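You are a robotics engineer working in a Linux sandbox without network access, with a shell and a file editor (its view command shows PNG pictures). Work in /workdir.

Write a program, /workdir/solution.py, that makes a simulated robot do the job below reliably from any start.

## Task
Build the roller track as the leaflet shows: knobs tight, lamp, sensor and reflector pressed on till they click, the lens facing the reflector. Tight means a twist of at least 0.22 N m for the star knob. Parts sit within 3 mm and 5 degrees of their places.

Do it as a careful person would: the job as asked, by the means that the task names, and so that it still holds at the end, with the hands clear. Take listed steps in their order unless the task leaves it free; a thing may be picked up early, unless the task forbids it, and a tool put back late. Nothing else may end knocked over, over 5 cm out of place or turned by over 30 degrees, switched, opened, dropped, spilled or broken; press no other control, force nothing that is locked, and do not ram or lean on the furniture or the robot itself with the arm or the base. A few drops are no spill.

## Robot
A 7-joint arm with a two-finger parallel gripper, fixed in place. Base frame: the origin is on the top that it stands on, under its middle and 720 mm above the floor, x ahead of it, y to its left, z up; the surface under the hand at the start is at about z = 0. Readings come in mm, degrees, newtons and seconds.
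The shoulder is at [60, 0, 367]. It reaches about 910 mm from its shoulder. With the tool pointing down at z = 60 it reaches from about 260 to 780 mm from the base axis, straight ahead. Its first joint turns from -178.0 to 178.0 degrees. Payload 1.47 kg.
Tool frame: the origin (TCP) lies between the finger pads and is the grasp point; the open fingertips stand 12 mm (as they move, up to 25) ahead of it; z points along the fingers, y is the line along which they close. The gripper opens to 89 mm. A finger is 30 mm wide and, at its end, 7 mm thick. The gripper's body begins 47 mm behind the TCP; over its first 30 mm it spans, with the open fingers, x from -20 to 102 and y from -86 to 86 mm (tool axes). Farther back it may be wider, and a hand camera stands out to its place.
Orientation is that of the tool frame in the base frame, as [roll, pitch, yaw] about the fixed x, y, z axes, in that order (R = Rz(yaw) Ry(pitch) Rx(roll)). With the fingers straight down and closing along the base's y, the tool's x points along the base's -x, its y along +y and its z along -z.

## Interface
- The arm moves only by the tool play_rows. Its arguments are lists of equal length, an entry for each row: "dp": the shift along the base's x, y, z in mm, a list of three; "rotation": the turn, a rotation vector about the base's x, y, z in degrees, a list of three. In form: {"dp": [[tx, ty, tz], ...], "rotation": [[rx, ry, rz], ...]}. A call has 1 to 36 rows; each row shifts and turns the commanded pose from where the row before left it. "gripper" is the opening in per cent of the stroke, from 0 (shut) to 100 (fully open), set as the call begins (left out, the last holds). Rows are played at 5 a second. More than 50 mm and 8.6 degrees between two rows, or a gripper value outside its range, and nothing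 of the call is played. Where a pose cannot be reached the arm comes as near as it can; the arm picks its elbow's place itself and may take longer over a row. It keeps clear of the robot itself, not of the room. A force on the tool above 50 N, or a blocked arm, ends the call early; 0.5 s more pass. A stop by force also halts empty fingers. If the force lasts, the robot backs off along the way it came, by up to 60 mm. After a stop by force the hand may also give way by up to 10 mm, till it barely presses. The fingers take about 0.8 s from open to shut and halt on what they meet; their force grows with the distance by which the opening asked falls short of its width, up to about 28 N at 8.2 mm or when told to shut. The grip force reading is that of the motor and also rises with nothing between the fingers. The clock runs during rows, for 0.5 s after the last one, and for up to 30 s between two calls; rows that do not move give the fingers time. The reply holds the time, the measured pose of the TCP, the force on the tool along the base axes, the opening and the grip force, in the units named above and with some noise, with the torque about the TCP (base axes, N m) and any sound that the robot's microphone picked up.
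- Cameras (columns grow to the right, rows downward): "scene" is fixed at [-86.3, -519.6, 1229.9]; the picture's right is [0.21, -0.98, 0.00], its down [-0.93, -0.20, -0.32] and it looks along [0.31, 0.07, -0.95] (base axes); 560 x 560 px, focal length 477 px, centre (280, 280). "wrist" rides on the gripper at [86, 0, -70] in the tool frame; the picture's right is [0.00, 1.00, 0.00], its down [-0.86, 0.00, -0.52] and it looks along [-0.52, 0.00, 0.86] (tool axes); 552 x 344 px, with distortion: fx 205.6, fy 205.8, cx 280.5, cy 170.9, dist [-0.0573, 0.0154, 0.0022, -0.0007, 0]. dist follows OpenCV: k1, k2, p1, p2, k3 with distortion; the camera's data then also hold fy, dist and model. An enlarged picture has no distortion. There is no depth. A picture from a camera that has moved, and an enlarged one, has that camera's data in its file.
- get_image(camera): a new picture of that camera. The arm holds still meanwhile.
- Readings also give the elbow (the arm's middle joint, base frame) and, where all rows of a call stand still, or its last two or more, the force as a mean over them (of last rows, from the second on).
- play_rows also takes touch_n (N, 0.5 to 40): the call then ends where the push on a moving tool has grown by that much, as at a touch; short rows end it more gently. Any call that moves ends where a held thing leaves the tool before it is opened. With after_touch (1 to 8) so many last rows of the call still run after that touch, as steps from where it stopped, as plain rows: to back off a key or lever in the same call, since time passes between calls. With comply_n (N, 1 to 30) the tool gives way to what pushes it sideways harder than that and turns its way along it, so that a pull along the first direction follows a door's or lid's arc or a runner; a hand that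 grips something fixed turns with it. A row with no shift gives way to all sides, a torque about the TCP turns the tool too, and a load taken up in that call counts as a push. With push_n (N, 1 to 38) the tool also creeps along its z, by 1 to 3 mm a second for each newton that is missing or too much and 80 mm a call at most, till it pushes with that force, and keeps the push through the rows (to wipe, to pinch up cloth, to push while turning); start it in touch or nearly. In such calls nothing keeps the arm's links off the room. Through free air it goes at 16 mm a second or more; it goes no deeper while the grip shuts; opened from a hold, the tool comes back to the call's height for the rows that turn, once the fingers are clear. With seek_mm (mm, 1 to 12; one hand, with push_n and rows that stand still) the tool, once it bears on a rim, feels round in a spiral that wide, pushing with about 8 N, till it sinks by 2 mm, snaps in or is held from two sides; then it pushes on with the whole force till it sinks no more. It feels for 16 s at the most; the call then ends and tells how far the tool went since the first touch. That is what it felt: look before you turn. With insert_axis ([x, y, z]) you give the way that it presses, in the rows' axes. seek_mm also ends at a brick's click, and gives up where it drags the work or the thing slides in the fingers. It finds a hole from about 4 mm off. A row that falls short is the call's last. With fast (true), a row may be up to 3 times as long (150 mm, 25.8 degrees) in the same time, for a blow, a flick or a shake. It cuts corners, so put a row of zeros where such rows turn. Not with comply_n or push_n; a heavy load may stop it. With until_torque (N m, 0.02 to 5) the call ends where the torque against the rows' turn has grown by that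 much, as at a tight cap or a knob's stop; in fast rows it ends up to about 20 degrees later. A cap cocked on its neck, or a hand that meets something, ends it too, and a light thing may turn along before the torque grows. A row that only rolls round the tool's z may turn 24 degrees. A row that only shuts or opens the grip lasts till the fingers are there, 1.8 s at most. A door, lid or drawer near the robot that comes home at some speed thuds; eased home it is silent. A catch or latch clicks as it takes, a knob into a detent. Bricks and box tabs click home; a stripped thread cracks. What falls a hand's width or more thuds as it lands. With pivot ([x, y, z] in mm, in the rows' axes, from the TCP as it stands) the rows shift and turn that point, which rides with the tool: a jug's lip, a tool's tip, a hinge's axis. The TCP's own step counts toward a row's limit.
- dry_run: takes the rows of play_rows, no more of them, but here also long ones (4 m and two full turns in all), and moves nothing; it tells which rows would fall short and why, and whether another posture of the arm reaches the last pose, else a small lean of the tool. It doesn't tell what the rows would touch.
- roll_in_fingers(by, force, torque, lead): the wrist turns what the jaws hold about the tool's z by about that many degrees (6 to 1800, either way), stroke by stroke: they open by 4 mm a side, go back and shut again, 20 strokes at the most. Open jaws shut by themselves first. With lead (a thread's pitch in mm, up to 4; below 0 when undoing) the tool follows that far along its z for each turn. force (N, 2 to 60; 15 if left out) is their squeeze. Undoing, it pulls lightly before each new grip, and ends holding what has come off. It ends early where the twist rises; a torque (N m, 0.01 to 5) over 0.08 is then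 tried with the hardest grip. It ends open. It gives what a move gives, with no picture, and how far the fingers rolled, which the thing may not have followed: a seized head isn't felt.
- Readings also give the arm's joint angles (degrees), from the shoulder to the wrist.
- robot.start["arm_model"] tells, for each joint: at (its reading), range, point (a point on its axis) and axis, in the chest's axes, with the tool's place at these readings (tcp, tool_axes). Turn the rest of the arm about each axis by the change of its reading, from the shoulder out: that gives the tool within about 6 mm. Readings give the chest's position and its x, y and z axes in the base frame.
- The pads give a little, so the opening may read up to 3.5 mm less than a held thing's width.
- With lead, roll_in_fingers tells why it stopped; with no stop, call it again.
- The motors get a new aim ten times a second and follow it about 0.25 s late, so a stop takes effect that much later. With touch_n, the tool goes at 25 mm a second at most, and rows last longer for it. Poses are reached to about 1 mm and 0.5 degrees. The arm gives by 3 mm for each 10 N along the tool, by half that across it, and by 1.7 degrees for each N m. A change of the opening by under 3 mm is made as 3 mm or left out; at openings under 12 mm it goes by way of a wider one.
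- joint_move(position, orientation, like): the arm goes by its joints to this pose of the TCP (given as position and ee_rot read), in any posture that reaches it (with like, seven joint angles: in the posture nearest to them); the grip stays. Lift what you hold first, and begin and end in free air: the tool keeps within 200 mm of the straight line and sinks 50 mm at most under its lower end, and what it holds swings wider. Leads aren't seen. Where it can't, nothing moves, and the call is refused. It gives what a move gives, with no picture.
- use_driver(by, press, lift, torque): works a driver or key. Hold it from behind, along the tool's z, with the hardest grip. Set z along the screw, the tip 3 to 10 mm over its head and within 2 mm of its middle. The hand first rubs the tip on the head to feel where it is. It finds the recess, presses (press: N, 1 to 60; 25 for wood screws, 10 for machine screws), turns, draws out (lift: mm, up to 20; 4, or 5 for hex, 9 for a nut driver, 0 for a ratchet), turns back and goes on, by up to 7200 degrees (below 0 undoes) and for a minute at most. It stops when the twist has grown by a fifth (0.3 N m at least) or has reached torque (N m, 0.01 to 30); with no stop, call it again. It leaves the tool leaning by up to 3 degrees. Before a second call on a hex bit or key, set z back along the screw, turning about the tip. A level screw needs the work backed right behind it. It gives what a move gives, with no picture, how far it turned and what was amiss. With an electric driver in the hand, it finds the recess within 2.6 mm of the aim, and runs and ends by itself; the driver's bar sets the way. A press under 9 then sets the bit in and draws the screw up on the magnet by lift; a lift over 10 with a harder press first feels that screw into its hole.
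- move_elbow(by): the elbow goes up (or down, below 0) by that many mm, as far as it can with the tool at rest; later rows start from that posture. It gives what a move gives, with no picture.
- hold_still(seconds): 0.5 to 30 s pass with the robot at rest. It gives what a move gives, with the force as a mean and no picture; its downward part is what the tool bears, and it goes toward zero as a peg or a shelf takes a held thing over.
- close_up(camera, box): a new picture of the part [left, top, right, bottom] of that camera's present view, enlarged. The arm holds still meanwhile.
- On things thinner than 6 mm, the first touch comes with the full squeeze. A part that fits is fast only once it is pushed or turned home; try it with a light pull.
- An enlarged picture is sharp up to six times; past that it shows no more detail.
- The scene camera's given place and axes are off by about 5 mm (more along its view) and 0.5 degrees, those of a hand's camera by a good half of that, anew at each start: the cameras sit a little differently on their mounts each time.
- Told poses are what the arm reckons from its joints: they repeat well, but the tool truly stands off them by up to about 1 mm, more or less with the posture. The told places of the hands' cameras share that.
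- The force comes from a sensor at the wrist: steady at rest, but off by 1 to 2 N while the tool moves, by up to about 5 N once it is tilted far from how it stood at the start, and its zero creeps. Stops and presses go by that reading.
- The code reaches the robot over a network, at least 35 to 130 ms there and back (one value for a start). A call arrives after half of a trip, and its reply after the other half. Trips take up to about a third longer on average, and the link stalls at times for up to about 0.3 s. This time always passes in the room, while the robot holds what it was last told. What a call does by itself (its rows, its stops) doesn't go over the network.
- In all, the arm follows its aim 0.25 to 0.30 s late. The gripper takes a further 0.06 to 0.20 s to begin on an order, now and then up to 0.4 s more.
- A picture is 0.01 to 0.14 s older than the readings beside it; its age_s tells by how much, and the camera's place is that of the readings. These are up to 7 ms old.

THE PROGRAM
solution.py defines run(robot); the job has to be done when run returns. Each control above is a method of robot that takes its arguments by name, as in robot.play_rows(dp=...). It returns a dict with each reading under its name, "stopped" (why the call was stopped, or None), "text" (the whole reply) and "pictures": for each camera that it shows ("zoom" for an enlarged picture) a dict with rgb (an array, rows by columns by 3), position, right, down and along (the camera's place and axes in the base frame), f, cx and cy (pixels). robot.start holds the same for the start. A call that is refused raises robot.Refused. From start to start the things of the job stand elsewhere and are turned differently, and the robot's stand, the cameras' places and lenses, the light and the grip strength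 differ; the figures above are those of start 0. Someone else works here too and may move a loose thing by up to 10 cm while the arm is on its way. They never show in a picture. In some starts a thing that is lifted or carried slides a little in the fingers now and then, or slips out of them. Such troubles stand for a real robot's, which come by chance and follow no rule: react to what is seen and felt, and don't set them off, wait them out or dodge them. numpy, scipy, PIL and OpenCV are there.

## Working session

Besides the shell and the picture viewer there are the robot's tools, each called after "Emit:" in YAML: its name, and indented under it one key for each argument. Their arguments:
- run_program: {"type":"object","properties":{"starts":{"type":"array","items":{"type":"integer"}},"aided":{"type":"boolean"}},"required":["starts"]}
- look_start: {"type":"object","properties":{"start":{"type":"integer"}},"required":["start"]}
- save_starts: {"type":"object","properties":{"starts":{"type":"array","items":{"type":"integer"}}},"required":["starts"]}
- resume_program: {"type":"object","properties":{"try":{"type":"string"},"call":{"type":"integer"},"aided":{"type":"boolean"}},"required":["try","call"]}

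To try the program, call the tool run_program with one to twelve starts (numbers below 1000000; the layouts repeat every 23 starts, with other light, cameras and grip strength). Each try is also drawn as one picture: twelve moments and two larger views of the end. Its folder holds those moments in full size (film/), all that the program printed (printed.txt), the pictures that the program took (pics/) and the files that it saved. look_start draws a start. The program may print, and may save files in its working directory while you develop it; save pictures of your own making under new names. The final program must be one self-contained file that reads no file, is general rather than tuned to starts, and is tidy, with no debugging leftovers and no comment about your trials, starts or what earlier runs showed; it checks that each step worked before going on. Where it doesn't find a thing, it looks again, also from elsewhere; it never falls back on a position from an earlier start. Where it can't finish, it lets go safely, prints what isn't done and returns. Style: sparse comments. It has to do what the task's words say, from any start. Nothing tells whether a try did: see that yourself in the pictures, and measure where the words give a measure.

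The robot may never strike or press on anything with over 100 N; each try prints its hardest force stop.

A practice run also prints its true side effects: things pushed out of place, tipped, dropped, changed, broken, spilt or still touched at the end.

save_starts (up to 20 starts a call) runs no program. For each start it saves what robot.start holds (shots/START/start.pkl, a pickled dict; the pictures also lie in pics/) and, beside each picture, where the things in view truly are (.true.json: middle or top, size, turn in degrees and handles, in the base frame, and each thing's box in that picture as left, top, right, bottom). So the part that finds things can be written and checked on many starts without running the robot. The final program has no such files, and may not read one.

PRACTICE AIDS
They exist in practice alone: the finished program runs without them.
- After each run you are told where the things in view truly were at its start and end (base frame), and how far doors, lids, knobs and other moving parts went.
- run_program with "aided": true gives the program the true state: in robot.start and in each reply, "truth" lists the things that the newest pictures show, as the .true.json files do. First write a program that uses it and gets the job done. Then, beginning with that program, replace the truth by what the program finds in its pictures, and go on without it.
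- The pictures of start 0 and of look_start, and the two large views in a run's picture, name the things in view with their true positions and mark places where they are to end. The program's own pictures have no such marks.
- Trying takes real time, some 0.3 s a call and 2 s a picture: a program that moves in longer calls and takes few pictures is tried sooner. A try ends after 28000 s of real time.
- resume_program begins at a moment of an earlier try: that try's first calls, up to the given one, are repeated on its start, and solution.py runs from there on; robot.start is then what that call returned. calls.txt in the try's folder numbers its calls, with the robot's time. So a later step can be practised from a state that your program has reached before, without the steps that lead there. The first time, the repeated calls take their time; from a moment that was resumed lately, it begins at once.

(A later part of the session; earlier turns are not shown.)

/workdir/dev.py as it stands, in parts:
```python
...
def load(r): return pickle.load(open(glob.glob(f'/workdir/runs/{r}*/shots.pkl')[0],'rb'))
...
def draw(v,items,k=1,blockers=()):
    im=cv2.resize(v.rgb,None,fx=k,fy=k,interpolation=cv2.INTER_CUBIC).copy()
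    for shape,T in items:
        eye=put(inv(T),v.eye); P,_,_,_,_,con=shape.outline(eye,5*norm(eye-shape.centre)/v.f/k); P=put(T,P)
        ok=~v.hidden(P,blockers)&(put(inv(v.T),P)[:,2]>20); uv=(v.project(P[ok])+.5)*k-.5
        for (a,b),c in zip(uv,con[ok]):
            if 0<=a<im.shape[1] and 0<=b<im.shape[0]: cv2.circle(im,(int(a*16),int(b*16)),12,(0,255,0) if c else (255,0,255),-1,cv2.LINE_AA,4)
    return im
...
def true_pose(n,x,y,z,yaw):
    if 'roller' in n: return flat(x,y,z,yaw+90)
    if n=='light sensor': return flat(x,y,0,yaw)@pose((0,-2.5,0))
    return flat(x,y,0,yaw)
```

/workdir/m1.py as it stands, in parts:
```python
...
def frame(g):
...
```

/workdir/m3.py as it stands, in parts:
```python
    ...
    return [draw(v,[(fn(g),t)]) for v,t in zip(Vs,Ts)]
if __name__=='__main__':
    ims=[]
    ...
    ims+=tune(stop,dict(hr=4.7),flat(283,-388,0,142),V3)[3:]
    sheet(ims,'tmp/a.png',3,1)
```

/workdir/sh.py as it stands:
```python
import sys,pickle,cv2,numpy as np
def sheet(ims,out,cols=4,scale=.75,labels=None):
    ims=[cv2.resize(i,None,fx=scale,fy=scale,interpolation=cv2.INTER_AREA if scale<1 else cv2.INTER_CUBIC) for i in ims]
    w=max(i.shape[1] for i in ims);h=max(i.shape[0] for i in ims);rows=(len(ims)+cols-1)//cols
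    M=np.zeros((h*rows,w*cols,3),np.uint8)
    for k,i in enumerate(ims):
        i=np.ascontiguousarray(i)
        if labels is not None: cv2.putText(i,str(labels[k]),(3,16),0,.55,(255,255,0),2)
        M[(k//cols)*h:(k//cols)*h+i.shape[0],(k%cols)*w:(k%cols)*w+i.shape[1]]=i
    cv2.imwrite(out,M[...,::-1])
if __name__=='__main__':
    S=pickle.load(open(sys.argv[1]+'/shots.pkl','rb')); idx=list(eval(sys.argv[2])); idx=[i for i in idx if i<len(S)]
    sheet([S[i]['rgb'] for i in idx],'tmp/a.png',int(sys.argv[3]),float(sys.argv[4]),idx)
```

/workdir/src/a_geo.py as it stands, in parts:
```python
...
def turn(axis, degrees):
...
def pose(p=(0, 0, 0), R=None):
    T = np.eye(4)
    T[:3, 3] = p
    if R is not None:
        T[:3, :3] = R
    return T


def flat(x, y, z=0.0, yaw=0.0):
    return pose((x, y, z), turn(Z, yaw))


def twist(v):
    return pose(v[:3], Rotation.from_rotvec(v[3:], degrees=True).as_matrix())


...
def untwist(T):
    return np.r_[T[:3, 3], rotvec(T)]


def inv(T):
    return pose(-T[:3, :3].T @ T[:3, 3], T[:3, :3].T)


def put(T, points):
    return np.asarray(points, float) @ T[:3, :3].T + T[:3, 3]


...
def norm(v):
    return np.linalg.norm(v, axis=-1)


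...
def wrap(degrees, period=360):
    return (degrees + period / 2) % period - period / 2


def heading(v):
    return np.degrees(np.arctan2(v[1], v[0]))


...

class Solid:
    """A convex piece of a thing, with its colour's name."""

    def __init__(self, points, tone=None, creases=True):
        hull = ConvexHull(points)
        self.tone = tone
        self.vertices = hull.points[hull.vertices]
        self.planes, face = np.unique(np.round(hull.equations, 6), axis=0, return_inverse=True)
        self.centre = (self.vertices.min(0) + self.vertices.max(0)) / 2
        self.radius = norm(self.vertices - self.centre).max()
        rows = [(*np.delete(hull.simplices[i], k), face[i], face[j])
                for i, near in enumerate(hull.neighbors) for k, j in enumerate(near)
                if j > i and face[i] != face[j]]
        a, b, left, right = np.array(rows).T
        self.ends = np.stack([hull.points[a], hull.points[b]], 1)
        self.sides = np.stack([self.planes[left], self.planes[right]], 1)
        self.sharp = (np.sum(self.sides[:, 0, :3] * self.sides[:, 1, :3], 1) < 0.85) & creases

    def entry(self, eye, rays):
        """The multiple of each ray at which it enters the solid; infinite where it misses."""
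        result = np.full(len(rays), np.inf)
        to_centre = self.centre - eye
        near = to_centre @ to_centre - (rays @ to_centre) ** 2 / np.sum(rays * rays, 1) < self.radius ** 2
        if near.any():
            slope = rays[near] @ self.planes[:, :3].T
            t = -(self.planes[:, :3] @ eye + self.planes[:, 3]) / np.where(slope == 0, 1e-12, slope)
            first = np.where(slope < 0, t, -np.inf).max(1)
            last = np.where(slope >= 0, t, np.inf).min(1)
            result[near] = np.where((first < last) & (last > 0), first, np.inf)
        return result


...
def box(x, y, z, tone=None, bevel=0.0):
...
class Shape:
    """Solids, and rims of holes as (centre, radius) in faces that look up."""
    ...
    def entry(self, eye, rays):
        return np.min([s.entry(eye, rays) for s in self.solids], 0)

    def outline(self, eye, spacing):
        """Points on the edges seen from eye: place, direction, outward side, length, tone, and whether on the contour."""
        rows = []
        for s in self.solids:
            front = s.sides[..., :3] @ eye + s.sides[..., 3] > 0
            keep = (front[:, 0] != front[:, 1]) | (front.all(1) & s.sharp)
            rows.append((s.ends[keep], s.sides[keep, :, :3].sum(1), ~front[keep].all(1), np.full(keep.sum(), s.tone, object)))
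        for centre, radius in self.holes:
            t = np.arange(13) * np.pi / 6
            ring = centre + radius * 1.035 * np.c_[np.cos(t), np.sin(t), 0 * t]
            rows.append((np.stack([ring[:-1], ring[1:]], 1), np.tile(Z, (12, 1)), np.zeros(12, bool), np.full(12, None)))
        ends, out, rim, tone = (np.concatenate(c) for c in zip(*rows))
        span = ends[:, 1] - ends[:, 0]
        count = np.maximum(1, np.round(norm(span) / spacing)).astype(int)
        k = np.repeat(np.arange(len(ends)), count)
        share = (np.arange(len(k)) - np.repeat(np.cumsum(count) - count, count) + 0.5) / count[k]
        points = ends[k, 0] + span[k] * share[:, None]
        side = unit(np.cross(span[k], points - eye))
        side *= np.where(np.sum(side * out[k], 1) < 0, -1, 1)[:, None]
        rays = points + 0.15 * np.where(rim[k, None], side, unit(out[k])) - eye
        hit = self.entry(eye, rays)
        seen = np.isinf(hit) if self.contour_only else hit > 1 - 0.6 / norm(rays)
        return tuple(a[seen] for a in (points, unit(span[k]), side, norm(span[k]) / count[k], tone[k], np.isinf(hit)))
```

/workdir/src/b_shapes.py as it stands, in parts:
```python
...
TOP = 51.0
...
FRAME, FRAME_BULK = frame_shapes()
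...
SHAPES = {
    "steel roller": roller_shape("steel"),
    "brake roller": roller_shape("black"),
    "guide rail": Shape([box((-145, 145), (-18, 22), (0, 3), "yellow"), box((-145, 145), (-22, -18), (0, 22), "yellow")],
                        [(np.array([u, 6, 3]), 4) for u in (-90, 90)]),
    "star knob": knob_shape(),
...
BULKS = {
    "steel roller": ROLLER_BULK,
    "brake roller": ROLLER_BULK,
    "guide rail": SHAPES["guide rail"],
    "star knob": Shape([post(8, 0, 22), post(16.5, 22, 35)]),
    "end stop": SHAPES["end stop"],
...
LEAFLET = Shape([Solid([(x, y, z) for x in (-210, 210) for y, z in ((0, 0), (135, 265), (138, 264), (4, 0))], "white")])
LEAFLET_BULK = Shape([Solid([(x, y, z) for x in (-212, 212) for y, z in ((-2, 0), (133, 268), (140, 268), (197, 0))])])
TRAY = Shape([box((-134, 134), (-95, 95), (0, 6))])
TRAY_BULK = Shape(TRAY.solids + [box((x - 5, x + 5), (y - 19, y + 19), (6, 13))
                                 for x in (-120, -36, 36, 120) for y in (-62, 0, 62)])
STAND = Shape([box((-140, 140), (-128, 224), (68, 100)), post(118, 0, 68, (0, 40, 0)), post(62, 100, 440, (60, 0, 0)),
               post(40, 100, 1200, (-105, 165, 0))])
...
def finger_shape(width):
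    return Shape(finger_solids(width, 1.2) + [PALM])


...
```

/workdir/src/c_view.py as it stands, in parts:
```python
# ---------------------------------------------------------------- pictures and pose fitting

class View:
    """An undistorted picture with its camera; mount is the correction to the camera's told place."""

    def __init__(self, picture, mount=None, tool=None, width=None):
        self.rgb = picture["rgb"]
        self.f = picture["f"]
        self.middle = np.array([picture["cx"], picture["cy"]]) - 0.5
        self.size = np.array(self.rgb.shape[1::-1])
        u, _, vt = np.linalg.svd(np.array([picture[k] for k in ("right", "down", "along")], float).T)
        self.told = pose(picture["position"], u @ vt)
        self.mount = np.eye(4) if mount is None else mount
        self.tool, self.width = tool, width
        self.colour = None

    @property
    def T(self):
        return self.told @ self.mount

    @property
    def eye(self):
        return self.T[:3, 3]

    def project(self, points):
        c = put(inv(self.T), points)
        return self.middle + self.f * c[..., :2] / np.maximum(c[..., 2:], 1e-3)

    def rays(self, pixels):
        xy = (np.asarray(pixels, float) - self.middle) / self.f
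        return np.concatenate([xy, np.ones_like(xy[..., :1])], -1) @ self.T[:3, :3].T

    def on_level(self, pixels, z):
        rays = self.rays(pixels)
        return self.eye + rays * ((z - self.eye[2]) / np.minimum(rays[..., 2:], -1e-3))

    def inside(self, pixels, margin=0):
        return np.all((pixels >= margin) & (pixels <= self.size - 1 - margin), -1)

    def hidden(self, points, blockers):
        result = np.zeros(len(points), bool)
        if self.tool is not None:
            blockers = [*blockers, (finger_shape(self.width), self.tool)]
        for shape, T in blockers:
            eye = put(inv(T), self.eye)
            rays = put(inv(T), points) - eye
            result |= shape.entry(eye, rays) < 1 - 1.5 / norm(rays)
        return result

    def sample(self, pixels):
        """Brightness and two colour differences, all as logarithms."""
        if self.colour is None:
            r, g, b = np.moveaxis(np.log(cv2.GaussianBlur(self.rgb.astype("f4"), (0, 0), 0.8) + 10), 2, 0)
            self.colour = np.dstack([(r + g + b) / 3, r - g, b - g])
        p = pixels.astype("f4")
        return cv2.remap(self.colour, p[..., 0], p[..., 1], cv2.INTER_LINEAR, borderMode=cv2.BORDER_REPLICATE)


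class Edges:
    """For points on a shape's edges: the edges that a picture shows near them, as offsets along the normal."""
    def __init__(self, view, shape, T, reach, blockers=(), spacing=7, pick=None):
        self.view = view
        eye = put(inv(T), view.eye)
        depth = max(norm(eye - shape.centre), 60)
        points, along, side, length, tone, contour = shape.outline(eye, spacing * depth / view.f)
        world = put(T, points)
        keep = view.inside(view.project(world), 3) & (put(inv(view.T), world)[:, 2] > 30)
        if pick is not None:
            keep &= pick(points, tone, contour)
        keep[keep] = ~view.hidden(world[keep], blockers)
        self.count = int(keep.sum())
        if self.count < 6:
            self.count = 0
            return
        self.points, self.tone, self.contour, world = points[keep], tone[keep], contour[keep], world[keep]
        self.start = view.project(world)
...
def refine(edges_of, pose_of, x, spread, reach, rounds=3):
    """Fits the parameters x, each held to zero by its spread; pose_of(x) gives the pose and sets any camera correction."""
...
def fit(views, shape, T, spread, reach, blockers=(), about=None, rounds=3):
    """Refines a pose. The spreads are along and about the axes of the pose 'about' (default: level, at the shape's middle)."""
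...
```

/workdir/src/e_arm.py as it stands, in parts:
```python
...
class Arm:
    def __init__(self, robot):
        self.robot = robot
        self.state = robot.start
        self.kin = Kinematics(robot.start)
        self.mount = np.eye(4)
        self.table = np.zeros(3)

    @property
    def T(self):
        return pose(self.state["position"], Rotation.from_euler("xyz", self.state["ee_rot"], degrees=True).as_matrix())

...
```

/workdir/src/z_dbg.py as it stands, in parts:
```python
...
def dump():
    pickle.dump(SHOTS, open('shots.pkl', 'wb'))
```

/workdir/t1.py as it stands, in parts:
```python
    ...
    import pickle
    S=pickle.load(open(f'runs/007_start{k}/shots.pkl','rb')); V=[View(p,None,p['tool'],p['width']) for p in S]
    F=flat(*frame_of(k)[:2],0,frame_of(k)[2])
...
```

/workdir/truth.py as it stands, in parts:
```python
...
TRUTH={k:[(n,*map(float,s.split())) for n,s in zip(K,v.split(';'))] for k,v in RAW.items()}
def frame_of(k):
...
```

```bash
cd /workdir && cat > t2.py <<'EOF'
from dev import *
import collections, pickle
C=collections.defaultdict(list)
for k in range(12):
    S=pickle.load(open(f'runs/007_start{k}/shots.pkl','rb')); V=[View(p,None,p['tool'],p['width']) for p in S]
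    F=flat(*frame_of(k)[:2],0,frame_of(k)[2])
    items=[('frame',FRAME,F)]+[(t[0],SHAPES[t[0]],true_pose(*t)) for t in TRUTH[k]]
    fixed=[('leaflet',LEAFLET_BULK,F@flat(-87,216,0,0)),('stand',STAND,np.eye(4)),('tray',TRAY,F@flat(-322,39,0,90))]
    g=np.array([(u,v,0) for u in range(0,480,15) for v in range(-330,190,15)],float); P=put(F,g); allc=[]
    for v in V:
        px=v.project(P); ok=v.inside(px,3)&(put(inv(v.T),P)[:,2]>50)
        if ok.sum()>100: allc.append(v.sample(px[ok][None])[0])
    tab=np.median(np.vstack(allc),0)
    for v in V:
        gx,gy=np.meshgrid(np.arange(0,552,2.),np.arange(0,347,2.)); px=np.dstack([gx,gy]); rays=v.rays(px.reshape(-1,2))
        best=np.full(len(rays),np.inf); lab=np.zeros(len(rays),int); names=['none']
        for n,sh,T in items+fixed:
            e=put(inv(T),v.eye); r=rays@T[:3,:3]
            for s in sh.solids:
                t=s.entry(e,r); nm=f'{n}/{s.tone}'
                if nm not in names: names.append(nm)
                m=t<best; best[m]=t[m]; lab[m]=names.index(nm)
        Q=put(inv(F),v.on_level(px.reshape(-1,2),0)); names.append('table')
        lab[(lab==0)&(Q[:,0]>-430)&(Q[:,0]<500)&(Q[:,1]>-340)&(Q[:,1]<370)&(rays[:,2]<-.2)]=len(names)-1
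        lab=lab.reshape(gx.shape); col=v.sample(px)-tab
        for i,nm in enumerate(names):
            m=cv2.erode((lab==i).astype('u1'),np.ones((5,5) if 'refl' not in nm else (3,3),'u1'))>0
            if m.any() and i: C[nm].append(col[m][::max(1,m.sum()//300)])
C={k:np.vstack(v) for k,v in C.items()}; pickle.dump(C,open('tmp/colours.pkl','wb'))
for k,c in C.items():
    q=np.percentile(c,[3,15,50,85,97],axis=0); print(f'{k:22s}',len(c),'L',q[:,0],'rg',q[:,1],'bg',q[:,2])
cols={'frame/blue':(60,90,255),'steel roller/steel':(200,200,200),'brake roller/black':(120,0,120),'guide rail/yellow':(255,255,0),'end stop/red':(255,0,0),'star knob/black':(255,0,255),'light sensor/green':(0,255,0),'signal lamp/orange':(255,140,0),'reflector/white':(0,255,255),'tray/None':(160,80,40),'table':(100,100,60)}
A=np.zeros((700,1500,3),'u1')
for k,c in cols.items():
    d=C[k][np.random.permutation(len(C[k]))[:5000]]
    for (l,rg,bg) in d:
        cv2.circle(A,(int(300+rg*280),int(260-bg*280)),0,c); cv2.circle(A,(int(1150+(bg-rg)*300),int(330-l*200)),0,c)
for a in np.arange(-1,1.6,.5): cv2.putText(A,f'{a:.1f}',(int(300+a*280),690),0,.4,(255,255,255)); cv2.putText(A,f'{-a:.1f}',(0,int(260+a*280)),0,.4,(255,255,255)); cv2.putText(A,f'{a:.1f}',(int(1150+a*300),690),0,.4,(255,255,255)); cv2.putText(A,f'{-a:.1f}',(800,int(330+a*200)),0,.4,(255,255,255))
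cv2.imwrite('tmp/a.png',A[...,::-1])
EOF
python3 t2.py
```

```text
steel roller/steel     54547 L [-0.4  -0.04  0.33  0.74  0.87] rg [-0.18 -0.14 -0.12 -0.08  0.04] bg [-0.02  0.11  0.15  0.19  0.22]
leaflet/None           44754 L [-0.61 -0.17  0.31  0.47  0.54] rg [-0.21 -0.1  -0.09 -0.06  0.13] bg [-0.3   0.02  0.08  0.1   0.26]
table                  73478 L [-0.53 -0.11  0.03  0.13  0.2 ] rg [-0.05 -0.01  0.01  0.03  0.04] bg [-0.07 -0.05 -0.02  0.01  0.06]
brake roller/black     22499 L [-1.15 -0.94 -0.71 -0.55 -0.43] rg [-0.13 -0.11 -0.1  -0.09 -0.04] bg [0.08 0.12 0.14 0.16 0.18]
stand/None             36634 L [-1.15 -0.97 -0.62  0.39  0.71] rg [-0.15 -0.13 -0.11 -0.09 -0.03] bg [0.05 0.11 0.15 0.18 0.19]
tray/None              52530 L [-0.75 -0.32 -0.09  0.07  0.17] rg [0.06 0.09 0.12 0.14 0.17] bg [-0.21 -0.18 -0.13 -0.07 -0.02]
guide rail/yellow      46683 L [-0.41 -0.02  0.15  0.32  0.43] rg [0.06 0.08 0.09 0.12 0.16] bg [-0.98 -0.87 -0.64 -0.47 -0.39]
frame/blue             61498 L [-0.69 -0.31  0.02  0.18  0.27] rg [-0.46 -0.41 -0.33 -0.27 -0.24] bg [0.34 0.38 0.44 0.5  0.53]
frame/None             471 L [-1.08 -0.83 -0.4  -0.03  0.44] rg [-0.3  -0.24 -0.12 -0.1  -0.09] bg [0.13 0.14 0.17 0.35 0.41]
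light sensor/green     2579 L [-0.98 -0.79 -0.3  -0.03  0.16] rg [-0.81 -0.77 -0.64 -0.48 -0.31] bg [-0.34 -0.29 -0.23 -0.15 -0.1 ]
reflector/white        3103 L [-0.64 -0.26  0.1   0.56  0.66] rg [-0.12 -0.11 -0.09  0.04  0.81] bg [0.01 0.06 0.1  0.12 0.14]
reflector/red          198 L [-0.41 -0.04  0.14  0.23  0.59] rg [-0.12 -0.1  -0.09 -0.08 -0.05] bg [0.06 0.07 0.09 0.11 0.12]
star knob/black        12810 L [-1.12 -0.71 -0.56 -0.34 -0.16] rg [-0.14 -0.12 -0.11 -0.09 -0.03] bg [0.06 0.13 0.16 0.18 0.19]
end stop/red           16565 L [-0.91 -0.48 -0.16  0.    0.08] rg [-0.    0.02  0.06  0.87  0.92] bg [-0.03 -0.02  0.02  0.08  0.11]
signal lamp/orange     3282 L [-0.66 -0.55 -0.26 -0.01  0.22] rg [0.32 0.47 0.52 0.56 0.58] bg [-1.32 -1.16 -0.82 -0.55 -0.21]
signal lamp/black      24 L [-1.66 -1.32 -1.07 -0.49 -0.32] rg [-0.03  0.01  0.08  0.55  0.57] bg [-1.26 -1.04 -0.02  0.06  0.08]
light sensor/black     53 L [-1.19 -1.07 -0.89 -0.56 -0.22] rg [-0.58 -0.34 -0.12 -0.09  0.26] bg [-0.21 -0.07  0.13  0.15  0.16]
```

View /workdir/tmp/a.png

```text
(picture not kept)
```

```bash
cd /workdir && python3 - <<'EOF'
s=open('src/c_view.py').read()
s=s.replace('''# ---------------------------------------------------------------- pictures and pose fitting

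''','''# ---------------------------------------------------------------- pictures and pose fitting

def ramp(x, zero, one):
    return np.clip((x - zero) / (one - zero), 0, 1)


def grey(rg, bg):
    return ramp(bg - rg, 0.08, 0.16) * ramp(bg - rg, 0.52, 0.42) * ramp(np.abs(bg + rg), 0.22, 0.14)


# How well a colour suits each name, from its brightness and its red and blue against green, all relative to the table.
TONES = {
    "blue": lambda lum, rg, bg: ramp(bg, 0.22, 0.30) * ramp(rg, -0.16, -0.23),
    "yellow": lambda lum, rg, bg: ramp(bg, -0.26, -0.37) * ramp(rg, 0.28, 0.20) * ramp(rg, -0.12, -0.04),
    "orange": lambda lum, rg, bg: ramp(bg, -0.2, -0.33) * ramp(rg, 0.22, 0.32),
    "red": lambda lum, rg, bg: ramp(rg, 0.25, 0.42) * ramp(bg, -0.26, -0.14),
    "green": lambda lum, rg, bg: ramp(rg + bg, -0.22, -0.38) * ramp(rg, -0.14, -0.26),
    "black": lambda lum, rg, bg: np.maximum(grey(rg, bg) * ramp(lum, -0.05, -0.25),
                                            ramp(lum, -1.0, -1.3) * ramp(np.abs(rg) + np.abs(bg), 0.5, 0.35)),
    "steel": lambda lum, rg, bg: grey(rg, bg) * ramp(lum, -0.5, -0.2),
    "white": lambda lum, rg, bg: grey(rg, bg) * ramp(lum, -0.6, -0.3),
    "wood": lambda lum, rg, bg: ramp(bg - rg, -0.11, -0.19) * ramp(bg - rg, -0.55, -0.45) * ramp(np.abs(bg + rg), 0.24, 0.17),
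    "table": lambda lum, rg, bg: ramp(np.abs(bg - rg + 0.02), 0.15, 0.10) * ramp(np.abs(bg + rg), 0.14, 0.09),
}


''')
s=s.replace('''        self.colour = None

    @property
    def T''','''        self.table = np.zeros(3)
        self.colour = None

    @property
    def T''')
s=s.replace('''    def hidden(self, points, blockers):
        result = np.zeros(len(points), bool)
        if self.tool is not None:
            blockers = [*blockers, (finger_shape(self.width), self.tool)]
        for shape, T in blockers:
            eye = put(inv(T), self.eye)
            rays = put(inv(T), points) - eye
            result |= shape.entry(eye, rays) < 1 - 1.5 / norm(rays)
        return result
''','''    def shows(self, points, margin=0):
        return self.inside(self.project(points), margin) & (put(inv(self.T), points)[..., 2] > 25)

    def depth(self, rays, blockers):
        """The multiple of each ray at which it meets the hand or one of the blockers."""
        result = np.full(len(rays), np.inf)
        hand = [] if self.tool is None else [(finger_shape(self.width), self.tool)]
        for shape, T in [*blockers, *hand]:
            result = np.minimum(result, shape.entry(put(inv(T), self.eye), rays @ T[:3, :3]))
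        return result

    def hidden(self, points, blockers):
        rays = points - self.eye
        return self.depth(rays, blockers) < 1 - 1.5 / norm(rays)

    def clear_of(self, blockers):
        """A coarse picture that is 1 where neither the hand nor a blocker shows."""
        grid = np.dstack(np.meshgrid(*[np.arange(0, n + 5, 6) for n in self.size]))
        free = np.isinf(self.depth(self.rays(grid.reshape(-1, 2)), blockers)).reshape(grid.shape[:2])
        return cv2.erode(free.astype("f4"), np.ones((2, 2)))

    def tone(self, names, pixels):
        colour = np.moveaxis(self.sample(pixels) - self.table.astype("f4"), -1, 0)
        return np.max([TONES[name](*colour) for name in names.split()], 0)
''')
s=s.replace('''        keep = view.inside(view.project(world), 3) & (put(inv(view.T), world)[:, 2] > 30)
''','''        keep = view.shows(world, 3)
''')
s=s.replace('''        p = pixels.astype("f4")
        return cv2.remap(self.colour, p[..., 0], p[..., 1], cv2.INTER_LINEAR, borderMode=cv2.BORDER_REPLICATE)
''','''        return lookup(self.colour, pixels)
''')
s=s.replace('''class View:
''','''def lookup(image, pixels):
    p = np.clip(pixels, -1, 9999).astype("f4").reshape(len(pixels), -1, 2)
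    values = cv2.remap(image, p[..., 0], p[..., 1], cv2.INTER_LINEAR, borderMode=cv2.BORDER_REPLICATE)
    return values.reshape(pixels.shape[:-1] + image.shape[2:])


class View:
''')
s+='''

def agreement(views, shape, T, blockers=()):
    """The share of the shape's visible surface that has its own colour in the pictures."""
    grid = np.dstack(np.meshgrid(*[np.linspace(0, 1, 36)] * 2)).reshape(-1, 2)
    hits, total = 0.0, 1e-6
    for view in views:
        pixels = view.project(put(T, shape.vertices))
        low, high = np.clip(pixels.min(0), 0, view.size - 1), np.clip(pixels.max(0), 0, view.size - 1)
        pixels = low + grid * (high - low)
        rays = view.rays(pixels)
        depths = np.array([s.entry(put(inv(T), view.eye), rays @ T[:3, :3]) for s in shape.solids])
        seen = depths.min(0) < view.depth(rays, blockers)
        for k in np.unique(depths.argmin(0)[seen]):
            own = seen & (depths.argmin(0) == k)
            if shape.solids[k].tone:
                hits += view.tone(shape.solids[k].tone, pixels[own]).sum() * np.prod(high - low)
                total += own.sum() * np.prod(high - low)
    return hits / total
'''
open('src/c_view.py','w').write(s)
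s=open('src/a_geo.py').read()
s=s.replace('''    def entry(self, eye, rays):
        return np.min([s.entry(eye, rays) for s in self.solids], 0)
''','''    def entry(self, eye, rays):
        result = np.full(len(rays), np.inf)
        near = passes(self, eye, rays)
        if near.any():
            result[near] = np.min([s.entry(eye, rays[near]) for s in self.solids], 0)
        return result
''')
s=s.replace('''        to_centre = self.centre - eye
        near = to_centre @ to_centre - (rays @ to_centre) ** 2 / np.sum(rays * rays, 1) < self.radius ** 2
''','''        near = passes(self, eye, rays)
''')
s=s.replace('''class Solid:
''','''def passes(body, eye, rays):
    """Which rays pass through the sphere round a body."""
    to_centre = body.centre - eye
    return (to_centre @ to_centre - body.radius ** 2) * np.einsum("ij,ij->i", rays, rays) < (rays @ to_centre) ** 2


class Solid:
''')
open('src/a_geo.py','w').write(s)
s=open('src/b_shapes.py').read()
s=s.replace('TRAY = Shape([box((-134, 134), (-95, 95), (0, 6))])','TRAY = Shape([box((-134, 134), (-95, 95), (0, 6), "wood")])')
open('src/b_shapes.py','w').write(s)
EOF
cat > src/d_find.py <<'EOF'
# ---------------------------------------------------------------- finding things

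class Chart:
    """A grid over the table, onto which pictures are laid as if all they show lay at one height."""

    def __init__(self, views, centre, half, cell, masks=()):
        self.views, self.cell = views, cell
        self.origin = np.array(centre[:2]) - half
        ticks = np.arange(0, 2 * half + cell / 2, cell)
        self.xy = np.dstack(np.meshgrid(ticks, ticks)) + self.origin
        self.clear = [view.clear_of(masks) for view in views]

    def layers(self, z):
        """For each view: the cells that it shows at a height, and their pixels."""
        points = np.dstack([self.xy, np.full(self.xy.shape[:2], z)])
        for view, clear in zip(self.views, self.clear):
            rows, columns = (np.flatnonzero(view.shows(points[::8, ::8], -40).any(k)) for k in (1, 0))
            if len(rows):
                part = np.s_[max(8 * rows[0] - 8, 0):8 * rows[-1] + 9, max(8 * columns[0] - 8, 0):8 * columns[-1] + 9]
                pixels = view.project(points[part])
                steep = ramp(norm(points[part] - view.eye), 2.2 * (view.eye[2] - z), 1.4 * (view.eye[2] - z))
                yield view, part, pixels, view.inside(pixels) * lookup(clear, pixels / 6) * steep

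    def level(self, tones, z):
        """How much of the tones each cell shows, and by how many views. The blue frame hides what is behind it."""
        amount, seen = np.zeros((2, *self.xy.shape[:2]), "f4")
        for view, part, pixels, weight in self.layers(z):
            if tones != "blue":
                weight = weight * (1 - 0.9 * view.tone("blue", pixels))
            amount[part] += weight * view.tone(tones, pixels)
            seen[part] += weight
        return amount / (seen + 0.02), seen

    def peaks(self, tones, z, inner, outer, yaws, count):
        """Level poses at which the inner rectangles show the tones and the outer ones don't, best first."""
        share, seen = self.level(tones, z)
        known = np.minimum(seen, 1)
        reach = int(norm(np.abs(np.reshape(inner + outer, (-1, 2, 2))).max(2)).max() / self.cell) + 1
        offsets = np.dstack(np.meshgrid(*[np.arange(-reach, reach + 1) * self.cell] * 2))
        best, best_yaw = np.zeros((2, *share.shape))
        for yaw in yaws:
            x, y = np.moveaxis(offsets @ turn(Z, yaw)[:2, :2], 2, 0)
            means = []
            for rectangles, doubt in ((inner, 0), (outer, 0.5)):
                kernel = np.any([(x >= a) & (x <= b) & (y >= c) & (y <= d) for a, b, c, d in rectangles], 0).astype("f4")
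                total, weight = (cv2.filter2D(m, -1, kernel / kernel.sum(), borderType=cv2.BORDER_CONSTANT)
                                 for m in (share * known, known))
                means.append((total + doubt * 0.3 * (1 - weight)) / (weight + 0.3 * (1 - weight)))
            better = means[0] - means[1] > best
            best[better], best_yaw[better] = (means[0] - means[1])[better], yaw
        found = []
        while len(found) < count and best.max() > 0.25:
            k = np.unravel_index(best.argmax(), best.shape)
            found.append((best[k], flat(*self.xy[k], 0, best_yaw[k])))
            local = (self.xy - self.xy[k]) @ turn(Z, best_yaw[k])[:2, :2]
            best[np.all(np.abs(local) < np.abs(inner).max(0)[1::2] * 1.5 + 6, 2)] = 0
        return found


def blob(length, width, gap=8, band=12):
    """A rectangle and a band round it."""
    a, b = length / 2, width / 2
    c, d = a + gap, b + gap
    return [(-a, a, -b, b)], [(-c, c, d, d + band), (-c, c, -d - band, -d), (c, c + band, -d, d), (-c - band, -c, -d, d)]


class Kind:
    """How a kind of part is found: its tones at a height, its size from above, and the turns to try on a find."""

    def __init__(self, count, tones, height, size, turns, rest=0):
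        self.count, self.tones, self.height, self.size, self.turns, self.rest = count, tones, height, size, turns, rest


KINDS = {
    "guide rail": Kind(2, "yellow", 6, (284, 40), (0, 180)),
    "end stop": Kind(1, "red", 25, (96, 22), (0,)),
    "steel roller": Kind(5, "steel", 19, (108, 24), (0,), 18),
    "brake roller": Kind(1, "black", 19, (106, 26), (0,), 18),
    "signal lamp": Kind(1, "orange", 32, (24, 24), (0,)),
    "light sensor": Kind(1, "green", 28, (20, 20), range(0, 360, 45)),
    "reflector": Kind(1, "white red", 22, (20, 20), range(0, 360, 45)),
    "star knob": Kind(4, "black", 28, (26, 26), (0, 30)),
}


class Thing:
    def __init__(self, kind, T, score=1.0):
        self.kind, self.T, self.score = kind, T, score
        self.shape, self.bulk = SHAPES[kind], BULKS[kind]
        self.fitted = False

    @property
    def centre(self):
        return put(self.T, self.shape.centre)


def nearest_views(views, shape, T, blockers, count=4):
    """The views that show the most of a shape."""
    points = put(T, shape.centre + 0.7 * (shape.vertices[::max(1, len(shape.vertices) // 24)] - shape.centre))
    worth = []
    for view in views:
        shown = points[view.shows(points, 8)]
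        share = (~view.hidden(shown, blockers)).sum() / len(points) if len(shown) else 0
        worth.append(share ** 2 * view.f / norm(view.eye - points.mean(0)) * (share > 0.25))
    return [views[k] for k in np.argsort(worth)[::-1][:count] if worth[k] > 0]


def match(views, kind, guesses, blockers, reach=12):
    """The best fit of a part from the guessed poses."""
    shape = SHAPES[kind]
    views = nearest_views(views, shape, guesses[0], blockers)
    best = Thing(kind, guesses[0], 0.0)
    for T in guesses if views else []:
        spread = [reach, reach, 3, 0, 5, 15] if "roller" in kind else [reach, reach, 0, 0, 0, 25 * (kind != "signal lamp")]
        about = flat(*put(T, shape.centre), heading(T[:3, 0]))
        T, quality, _ = fit(views, shape, T, spread, reach, blockers, about)
        score = quality * np.sqrt(agreement(views, shape, T, blockers))
        if score > best.score:
            best = Thing(kind, T, score)
    return best


def find_parts(chart, kind, count, blockers, others):
    """Up to count parts of a kind that aren't among the others."""
    spec, found = KINDS[kind], []
    yaws = range(0, 180, 4 if spec.size[0] > 200 else 9) if spec.size[0] > spec.size[1] else [0]
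    for contrast, T in chart.peaks(spec.tones, spec.height, *blob(*spec.size), yaws, 2 * count + 6):
        taken = [(t.bulk, t.T) for t in others + found]
        if any(bulk.gap(put(inv(place), T[:3, 3] + Z * spec.height)[None], 20)[0] < 7 for bulk, place in taken + blockers):
            continue
        if sum(t.score > 0.6 for t in found) >= count and contrast < min(t.contrast for t in found) - 0.1:
            break
        thing = match(chart.views, kind, [T @ flat(0, 0, spec.rest, yaw) for yaw in spec.turns], blockers + taken)
        thing.contrast = contrast
        log(f"   cand {kind} {np.round(thing.centre)} {heading(thing.T[:3, 0]):.0f} contrast {contrast:.2f} score {thing.score:.2f}")
        if thing.score > 0.4:
            found.append(thing)
    return sorted(found, key=lambda t: -t.score * t.contrast)[:count]


def table_colour(views, centre):
    """The prevailing colour round a place."""
    points = np.c_[np.dstack(np.meshgrid(*[np.arange(-280, 281, 12)] * 2)).reshape(-1, 2) + centre[:2], np.zeros(47 * 47)]
    colours = np.vstack([v.sample(v.project(points[v.shows(points)])) for v in views if v.shows(points).any()])
    colours = colours[colours[:, 1] > colours[:, 2] + 0.06]
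    colour = np.median(colours, 0)
    for within in (0.1, 0.06, 0.06):
        colour = np.median(colours[norm(colours[:, 1:] - colour[1:]) < within], 0)
    return colour


def find_frame(views, centre):
    """The frame's pose, or None. Also corrects the hand camera's place, which all the views share."""
    chart = Chart(views, centre, 550, 5)
    inner = [(-200, 200, 62, 100), (-200, 200, -100, -62)]
    outer = [(-150, 150, -25, 25), (-200, 200, 125, 150), (-200, 200, -150, -125), (220, 245, -100, 100), (-245, -220, -100, 100)]
    for _, T in chart.peaks("blue", TOP - 4, inner, outer, range(0, 180, 3), 1):
        views = nearest_views(views, FRAME, T, [], 8)
        guesses = [T @ flat(0, 0, 0, yaw) @ pose((-12, 0, 0)) for yaw in (0, 180)]
        T, quality, _ = max((fit(views, FRAME, G, [10, 10, 0, 0, 0, 3], 14) for G in guesses), key=lambda r: r[1])
        T, quality = calibrate(views, T, [])
        if quality > 0.5:
            return T
    return None


def calibrate(views, frame, blockers):
    def pose_of(x):
        views[0].mount[:] = twist(x[3:])
        return frame @ flat(x[0], x[1], 0, x[2])

    def edges_of(now, within):
        return [Edges(v, FRAME, now, within, blockers, spacing=10) for v in views]

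    x, quality, _ = refine(edges_of, pose_of, np.r_[0, 0, 0, untwist(views[0].mount)], [9, 9, 2, 2, 2, 3, 0.3, 0.3, 0.3], 5)
    log("   calibrate", np.round(x, 2), round(quality, 2))
    return pose_of(x), quality


def find_fixtures(views, frame):
    """Standing leaflets and the roller tray, as (bulk, pose)."""
    found = []
    chart = Chart(views, frame[:3, 3], 800, 6, [(STAND, np.eye(4))])
    outer = [(-210, 210, -36, -6), (220, 260, -10, 60), (-260, -220, -10, 60)]
    for contrast, T in chart.peaks("white", 0, [(-208, 208, 2, 26), (-208, -180, 0, 90), (180, 208, 0, 90)], outer, range(0, 360, 5), 3):
        T, quality, _ = fit(nearest_views(views, LEAFLET, T, [], 6), LEAFLET, T, [12, 12, 0, 0, 0, 4], 20, about=T)
        log("   leaflet", np.round(T[:2, 3]), round(heading(T[:3, 0])), round(contrast, 2), round(quality, 2))
        if quality > 0.55:
            found.append((LEAFLET_BULK, T))
    for contrast, T in chart.peaks("wood", 6, *blob(262, 184), range(0, 180, 5), 1):
        T, quality, _ = fit(nearest_views(views, TRAY, T, []), TRAY, T, [10, 10, 0, 0, 0, 4], 14, [(FRAME_BULK, frame)])
        log("   tray", np.round(T[:2, 3]), round(heading(T[:3, 0])), round(contrast, 2), round(quality, 2))
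        if quality > 0.35:
            found.append((TRAY_BULK, T))
    return found
EOF
python3 - <<'EOF'
s=open('/workdir/src/a_geo.py').read()
s=s.replace('''    def outline(self, eye, spacing):''','''    def gap(self, points, limit):
        """About how far each point is outside the shape, up to a limit."""
        result = np.full(len(points), float(limit))
        for s in self.solids if norm(points - self.centre).min() < self.radius + limit else []:
            near = np.all((points > s.low - limit) & (points < s.high + limit), 1)
            if near.any():
                result[near] = np.minimum(result[near], (points[near] @ s.planes[:, :3].T + s.planes[:, 3]).max(1))
        return result

    def outline(self, eye, spacing):''')
s=s.replace('''        self.centre = (self.vertices.min(0) + self.vertices.max(0)) / 2
        self.radius = norm(self.vertices - self.centre).max()
        rows =''','''        self.low, self.high = self.vertices.min(0), self.vertices.max(0)
        self.centre = (self.low + self.high) / 2
        self.radius = norm(self.vertices - self.centre).max()
        rows =''')
open('/workdir/src/a_geo.py','w').write(s)
EOF
cat > t3.py <<'EOF'
from dev import *
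import dev,sys,time,pickle
verbose='-v' in sys.argv
dev.log=(print if verbose else (lambda *a:None))
def survey(k,run='007'):
    S=pickle.load(open(f'runs/{run}_start{k}/shots.pkl','rb'))[:20]; mount=np.eye(4); V=[View(p,mount,p['tool'],p['width']) for p in S]
    t0=time.time(); c=np.array(frame_of(k)[:2])+20
    tab=table_colour(V,c)
    for v in V: v.table=tab
    F=find_frame(V,c); t1=time.time()
    fx=find_fixtures(V,F); t2=time.time()
    bl=[(FRAME_BULK,F),(STAND,np.eye(4))]+[f for f in fx]
    ch=Chart(V,put(F,(40,0,0)),640,3,[b for b in bl if b[0] in (STAND,LEAFLET_BULK)])
    things=[]
    for kind,spec in KINDS.items(): things+=find_parts(ch,kind,spec.count,bl,things)
    t3=time.time()
    print(k,'frame',F[:2,3]-frame_of(k)[:2],round(wrap(heading(F[:3,0])-frame_of(k)[2]),2),'mount',untwist(mount),'fix',[(np.round((inv(F)@T)[:2,3]).tolist(),round(heading((inv(F)@T)[:3,0]))) for b,T in fx],f'time {t1-t0:.1f} {t2-t1:.1f} {t3-t2:.1f}')
    out=[]
    for n,x,y,z,yaw in TRUTH[k%23]:
        c=[t for t in things if t.kind==n]
        t=min(c,key=lambda t:norm(t.centre-[x,y,z])) if c else None
        if t is None or norm(t.centre-[x,y,z])>15: out.append(f'MISS {n} {x} {y}'); continue
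        per={'steel roller':180,'brake roller':180,'end stop':180,'star knob':60,'signal lamp':1e-3}.get(n,360)
        d=t.centre-[x,y,z]; off=90 if per==180 else 0
        out.append(f'{n.split()[-1][:3]} {norm(d[:2]):.1f}/{wrap(heading(t.T[:3,0])-yaw-off,per):.0f}/{t.score:.2f}')
    print('   ',' | '.join(out))
    return V,F,fx,things
if __name__=='__main__':
    for k in eval(sys.argv[1]): survey(k)
EOF
OMP_NUM_THREADS=1 python3 t3.py '[4]' -v
```

```text
   calibrate [-2.14 -2.08 -0.1  -3.48  0.95  2.06  0.17 -0.22  0.23] 0.8
   leaflet [-100. -300.] 90 0.79 0.8
   leaflet [ 501. -201.] -90 0.76 0.58
   leaflet [-100. -648.] 90 0.66 0.51
   tray [324.  35.] 0 0.74 0.8
   cand guide rail [ 432. -637.   11.] -169 contrast 0.99 score 0.98
   cand guide rail [ 429. -272.   11.] -96 contrast 0.95 score 0.84
   cand end stop [  88. -665.   22.] -8 contrast 0.69 score 0.92
   cand steel roller [  60. -195.   13.] 36 contrast 0.95 score 0.64
   cand steel roller [422. 142.  18.] 100 contrast 0.90 score 0.39
   cand steel roller [401.  33.  22.] 0 contrast 0.85 score 0.45
   cand steel roller [244.  96.  19.] -0 contrast 0.83 score 0.65
   cand steel roller [325. -82.  15.] 0 contrast 0.76 score 0.33
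   cand steel roller [ -29. -846.   16.] 2 contrast 0.50 score 0.22
   cand steel roller [-153. -792.   15.] -3 contrast 0.44 score 0.29
   cand steel roller [-143. -810.   19.] 39 contrast 0.42 score 0.10
   cand steel roller [ 500. -843.   18.] 2 contrast 0.42 score 0.35
   cand steel roller [-282. -738.   18.] 1 contrast 0.42 score 0.37
   cand steel roller [ 713. -656.   12.] 91 contrast 0.42 score 0.39
   cand steel roller [710. 251.  16.] 90 contrast 0.41 score 0.32
   cand steel roller [ 709. -497.   17.] 92 contrast 0.41 score 0.40
   cand steel roller [709. 104.  20.] 89 contrast 0.41 score 0.36
   cand steel roller [-119. -827.   17.] 176 contrast 0.40 score 0.15
   cand steel roller [-282. -788.   18.] -0 contrast 0.40 score 0.43
   cand brake roller [ 288. -221.   13.] 65 contrast 0.91 score 0.90
   cand signal lamp [ 362. -766.   25.] 0 contrast 0.82 score 0.68
   cand light sensor [ 233. -723.   25.] -13 contrast 0.78 score 0.55
   cand light sensor [254. 235.  25.] 84 contrast 0.62 score 0.25
   cand light sensor [459. 293.  25.] -21 contrast 0.57 score 0.22
   cand light sensor [296. 277.  25.] -38 contrast 0.54 score 0.18
   cand light sensor [427. 295.  25.] -88 contrast 0.54 score 0.23
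   cand light sensor [218. 300.  25.] -44 contrast 0.54 score 0.21
   cand light sensor [244. 252.  25.] 85 contrast 0.48 score 0.26
   cand reflector [404. 184.  27.] 100 contrast 0.81 score 0.34
   cand reflector [430. 103.  27.] 95 contrast 0.79 score 0.39
   cand star knob [ 107. -332.   18.] 27 contrast 0.86 score 0.92
   cand star knob [  94. -476.   18.] -13 contrast 0.85 score 0.93
   cand star knob [ 315. -354.   18.] 50 contrast 0.85 score 0.88
   cand star knob [ 314. -453.   18.] 7 contrast 0.83 score 0.85
   cand star knob [-264. -618.   18.] 13 contrast 0.76 score 0.30
4 frame [ 0.08 -0.63] 0.0 mount [-3.48  0.95  2.06  0.17 -0.22  0.23] fix [([11.0, -384.0], 180), ([-89.0, 217.0], 0), ([-324.0, 40.0], 90)] time 1.7 1.7 8.8
    rol 1.2/-0/0.65 | rol 1.7/1/0.64 | MISS steel roller 324.0 -83.0 | MISS steel roller 420.0 142.0 | rol 0.5/0/0.45 | rol 1.4/0/0.90 | rai 1.2/-0/0.84 | rai 1.3/-0/0.98 | sto 1.9/0/0.92 | kno 1.0/0/0.92 | kno 1.5/0/0.93 | kno 1.8/-0/0.85 | kno 1.2/-1/0.88 | sen 2.8/95/0.55 | MISS reflector 232.0 -588.0 | lam 1.9/-0/0.68
```

```bash
cd /workdir && cat >> dev.py <<'EOF'
def crop(v,items,centre,half=90,size=300,blockers=()):
    s=v.f/norm(v.eye-centre); k=size/(2*half*s); c=(v.project(centre)+.5)*k-.5
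    im=draw(v,items,k,blockers); return cv2.getRectSubPix(im,(size,size),(float(c[0]),float(c[1])))
EOF
cat > t4.py <<'EOF'
from t3 import *
V,F,fx,things=survey(4)
bl=[(FRAME_BULK,F),(STAND,np.eye(4))]
ims=[]
for i in (4,3,2):
    t=TRUTH[4][i]; T=true_pose(*t); th=match(V,t[0],[T],bl); print(th.centre,th.score)
    for v in nearest_views(V,th.shape,T,bl): ims.append(crop(v,[(th.shape,th.T)],th.centre,85,300,bl))
for i in (13,14):
    t=TRUTH[4][i]; T=true_pose(*t); th=match(V,t[0],[T@flat(0,0,0,a) for a in range(0,360,45)],bl); print(th.centre,th.score,heading(th.T[:3,0]),t)
    for v in nearest_views(V,th.shape,T,bl): ims.append(crop(v,[(th.shape,th.T)],th.centre,42,300,bl))
sheet(ims,'tmp/a.png',4,1)
EOF
OMP_NUM_THREADS=1 python3 t4.py | tail -5
```

```text
[401.09  33.45  21.76] 0.4677010222170907
[422.18 142.22  17.82] 0.3845076548135261
[324.52 -81.87  14.73] 0.37083199753954765
[ 229.68 -723.01   25.  ] 0.5346801191101741 66.75410111634925 ('light sensor', 231.0, -725.0, 25.0, -108.0)
[ 232.81 -587.35   27.  ] 0.6281051985170539 8.790243282683148 ('reflector', 232.0, -588.0, 27.0, -170.0)
```

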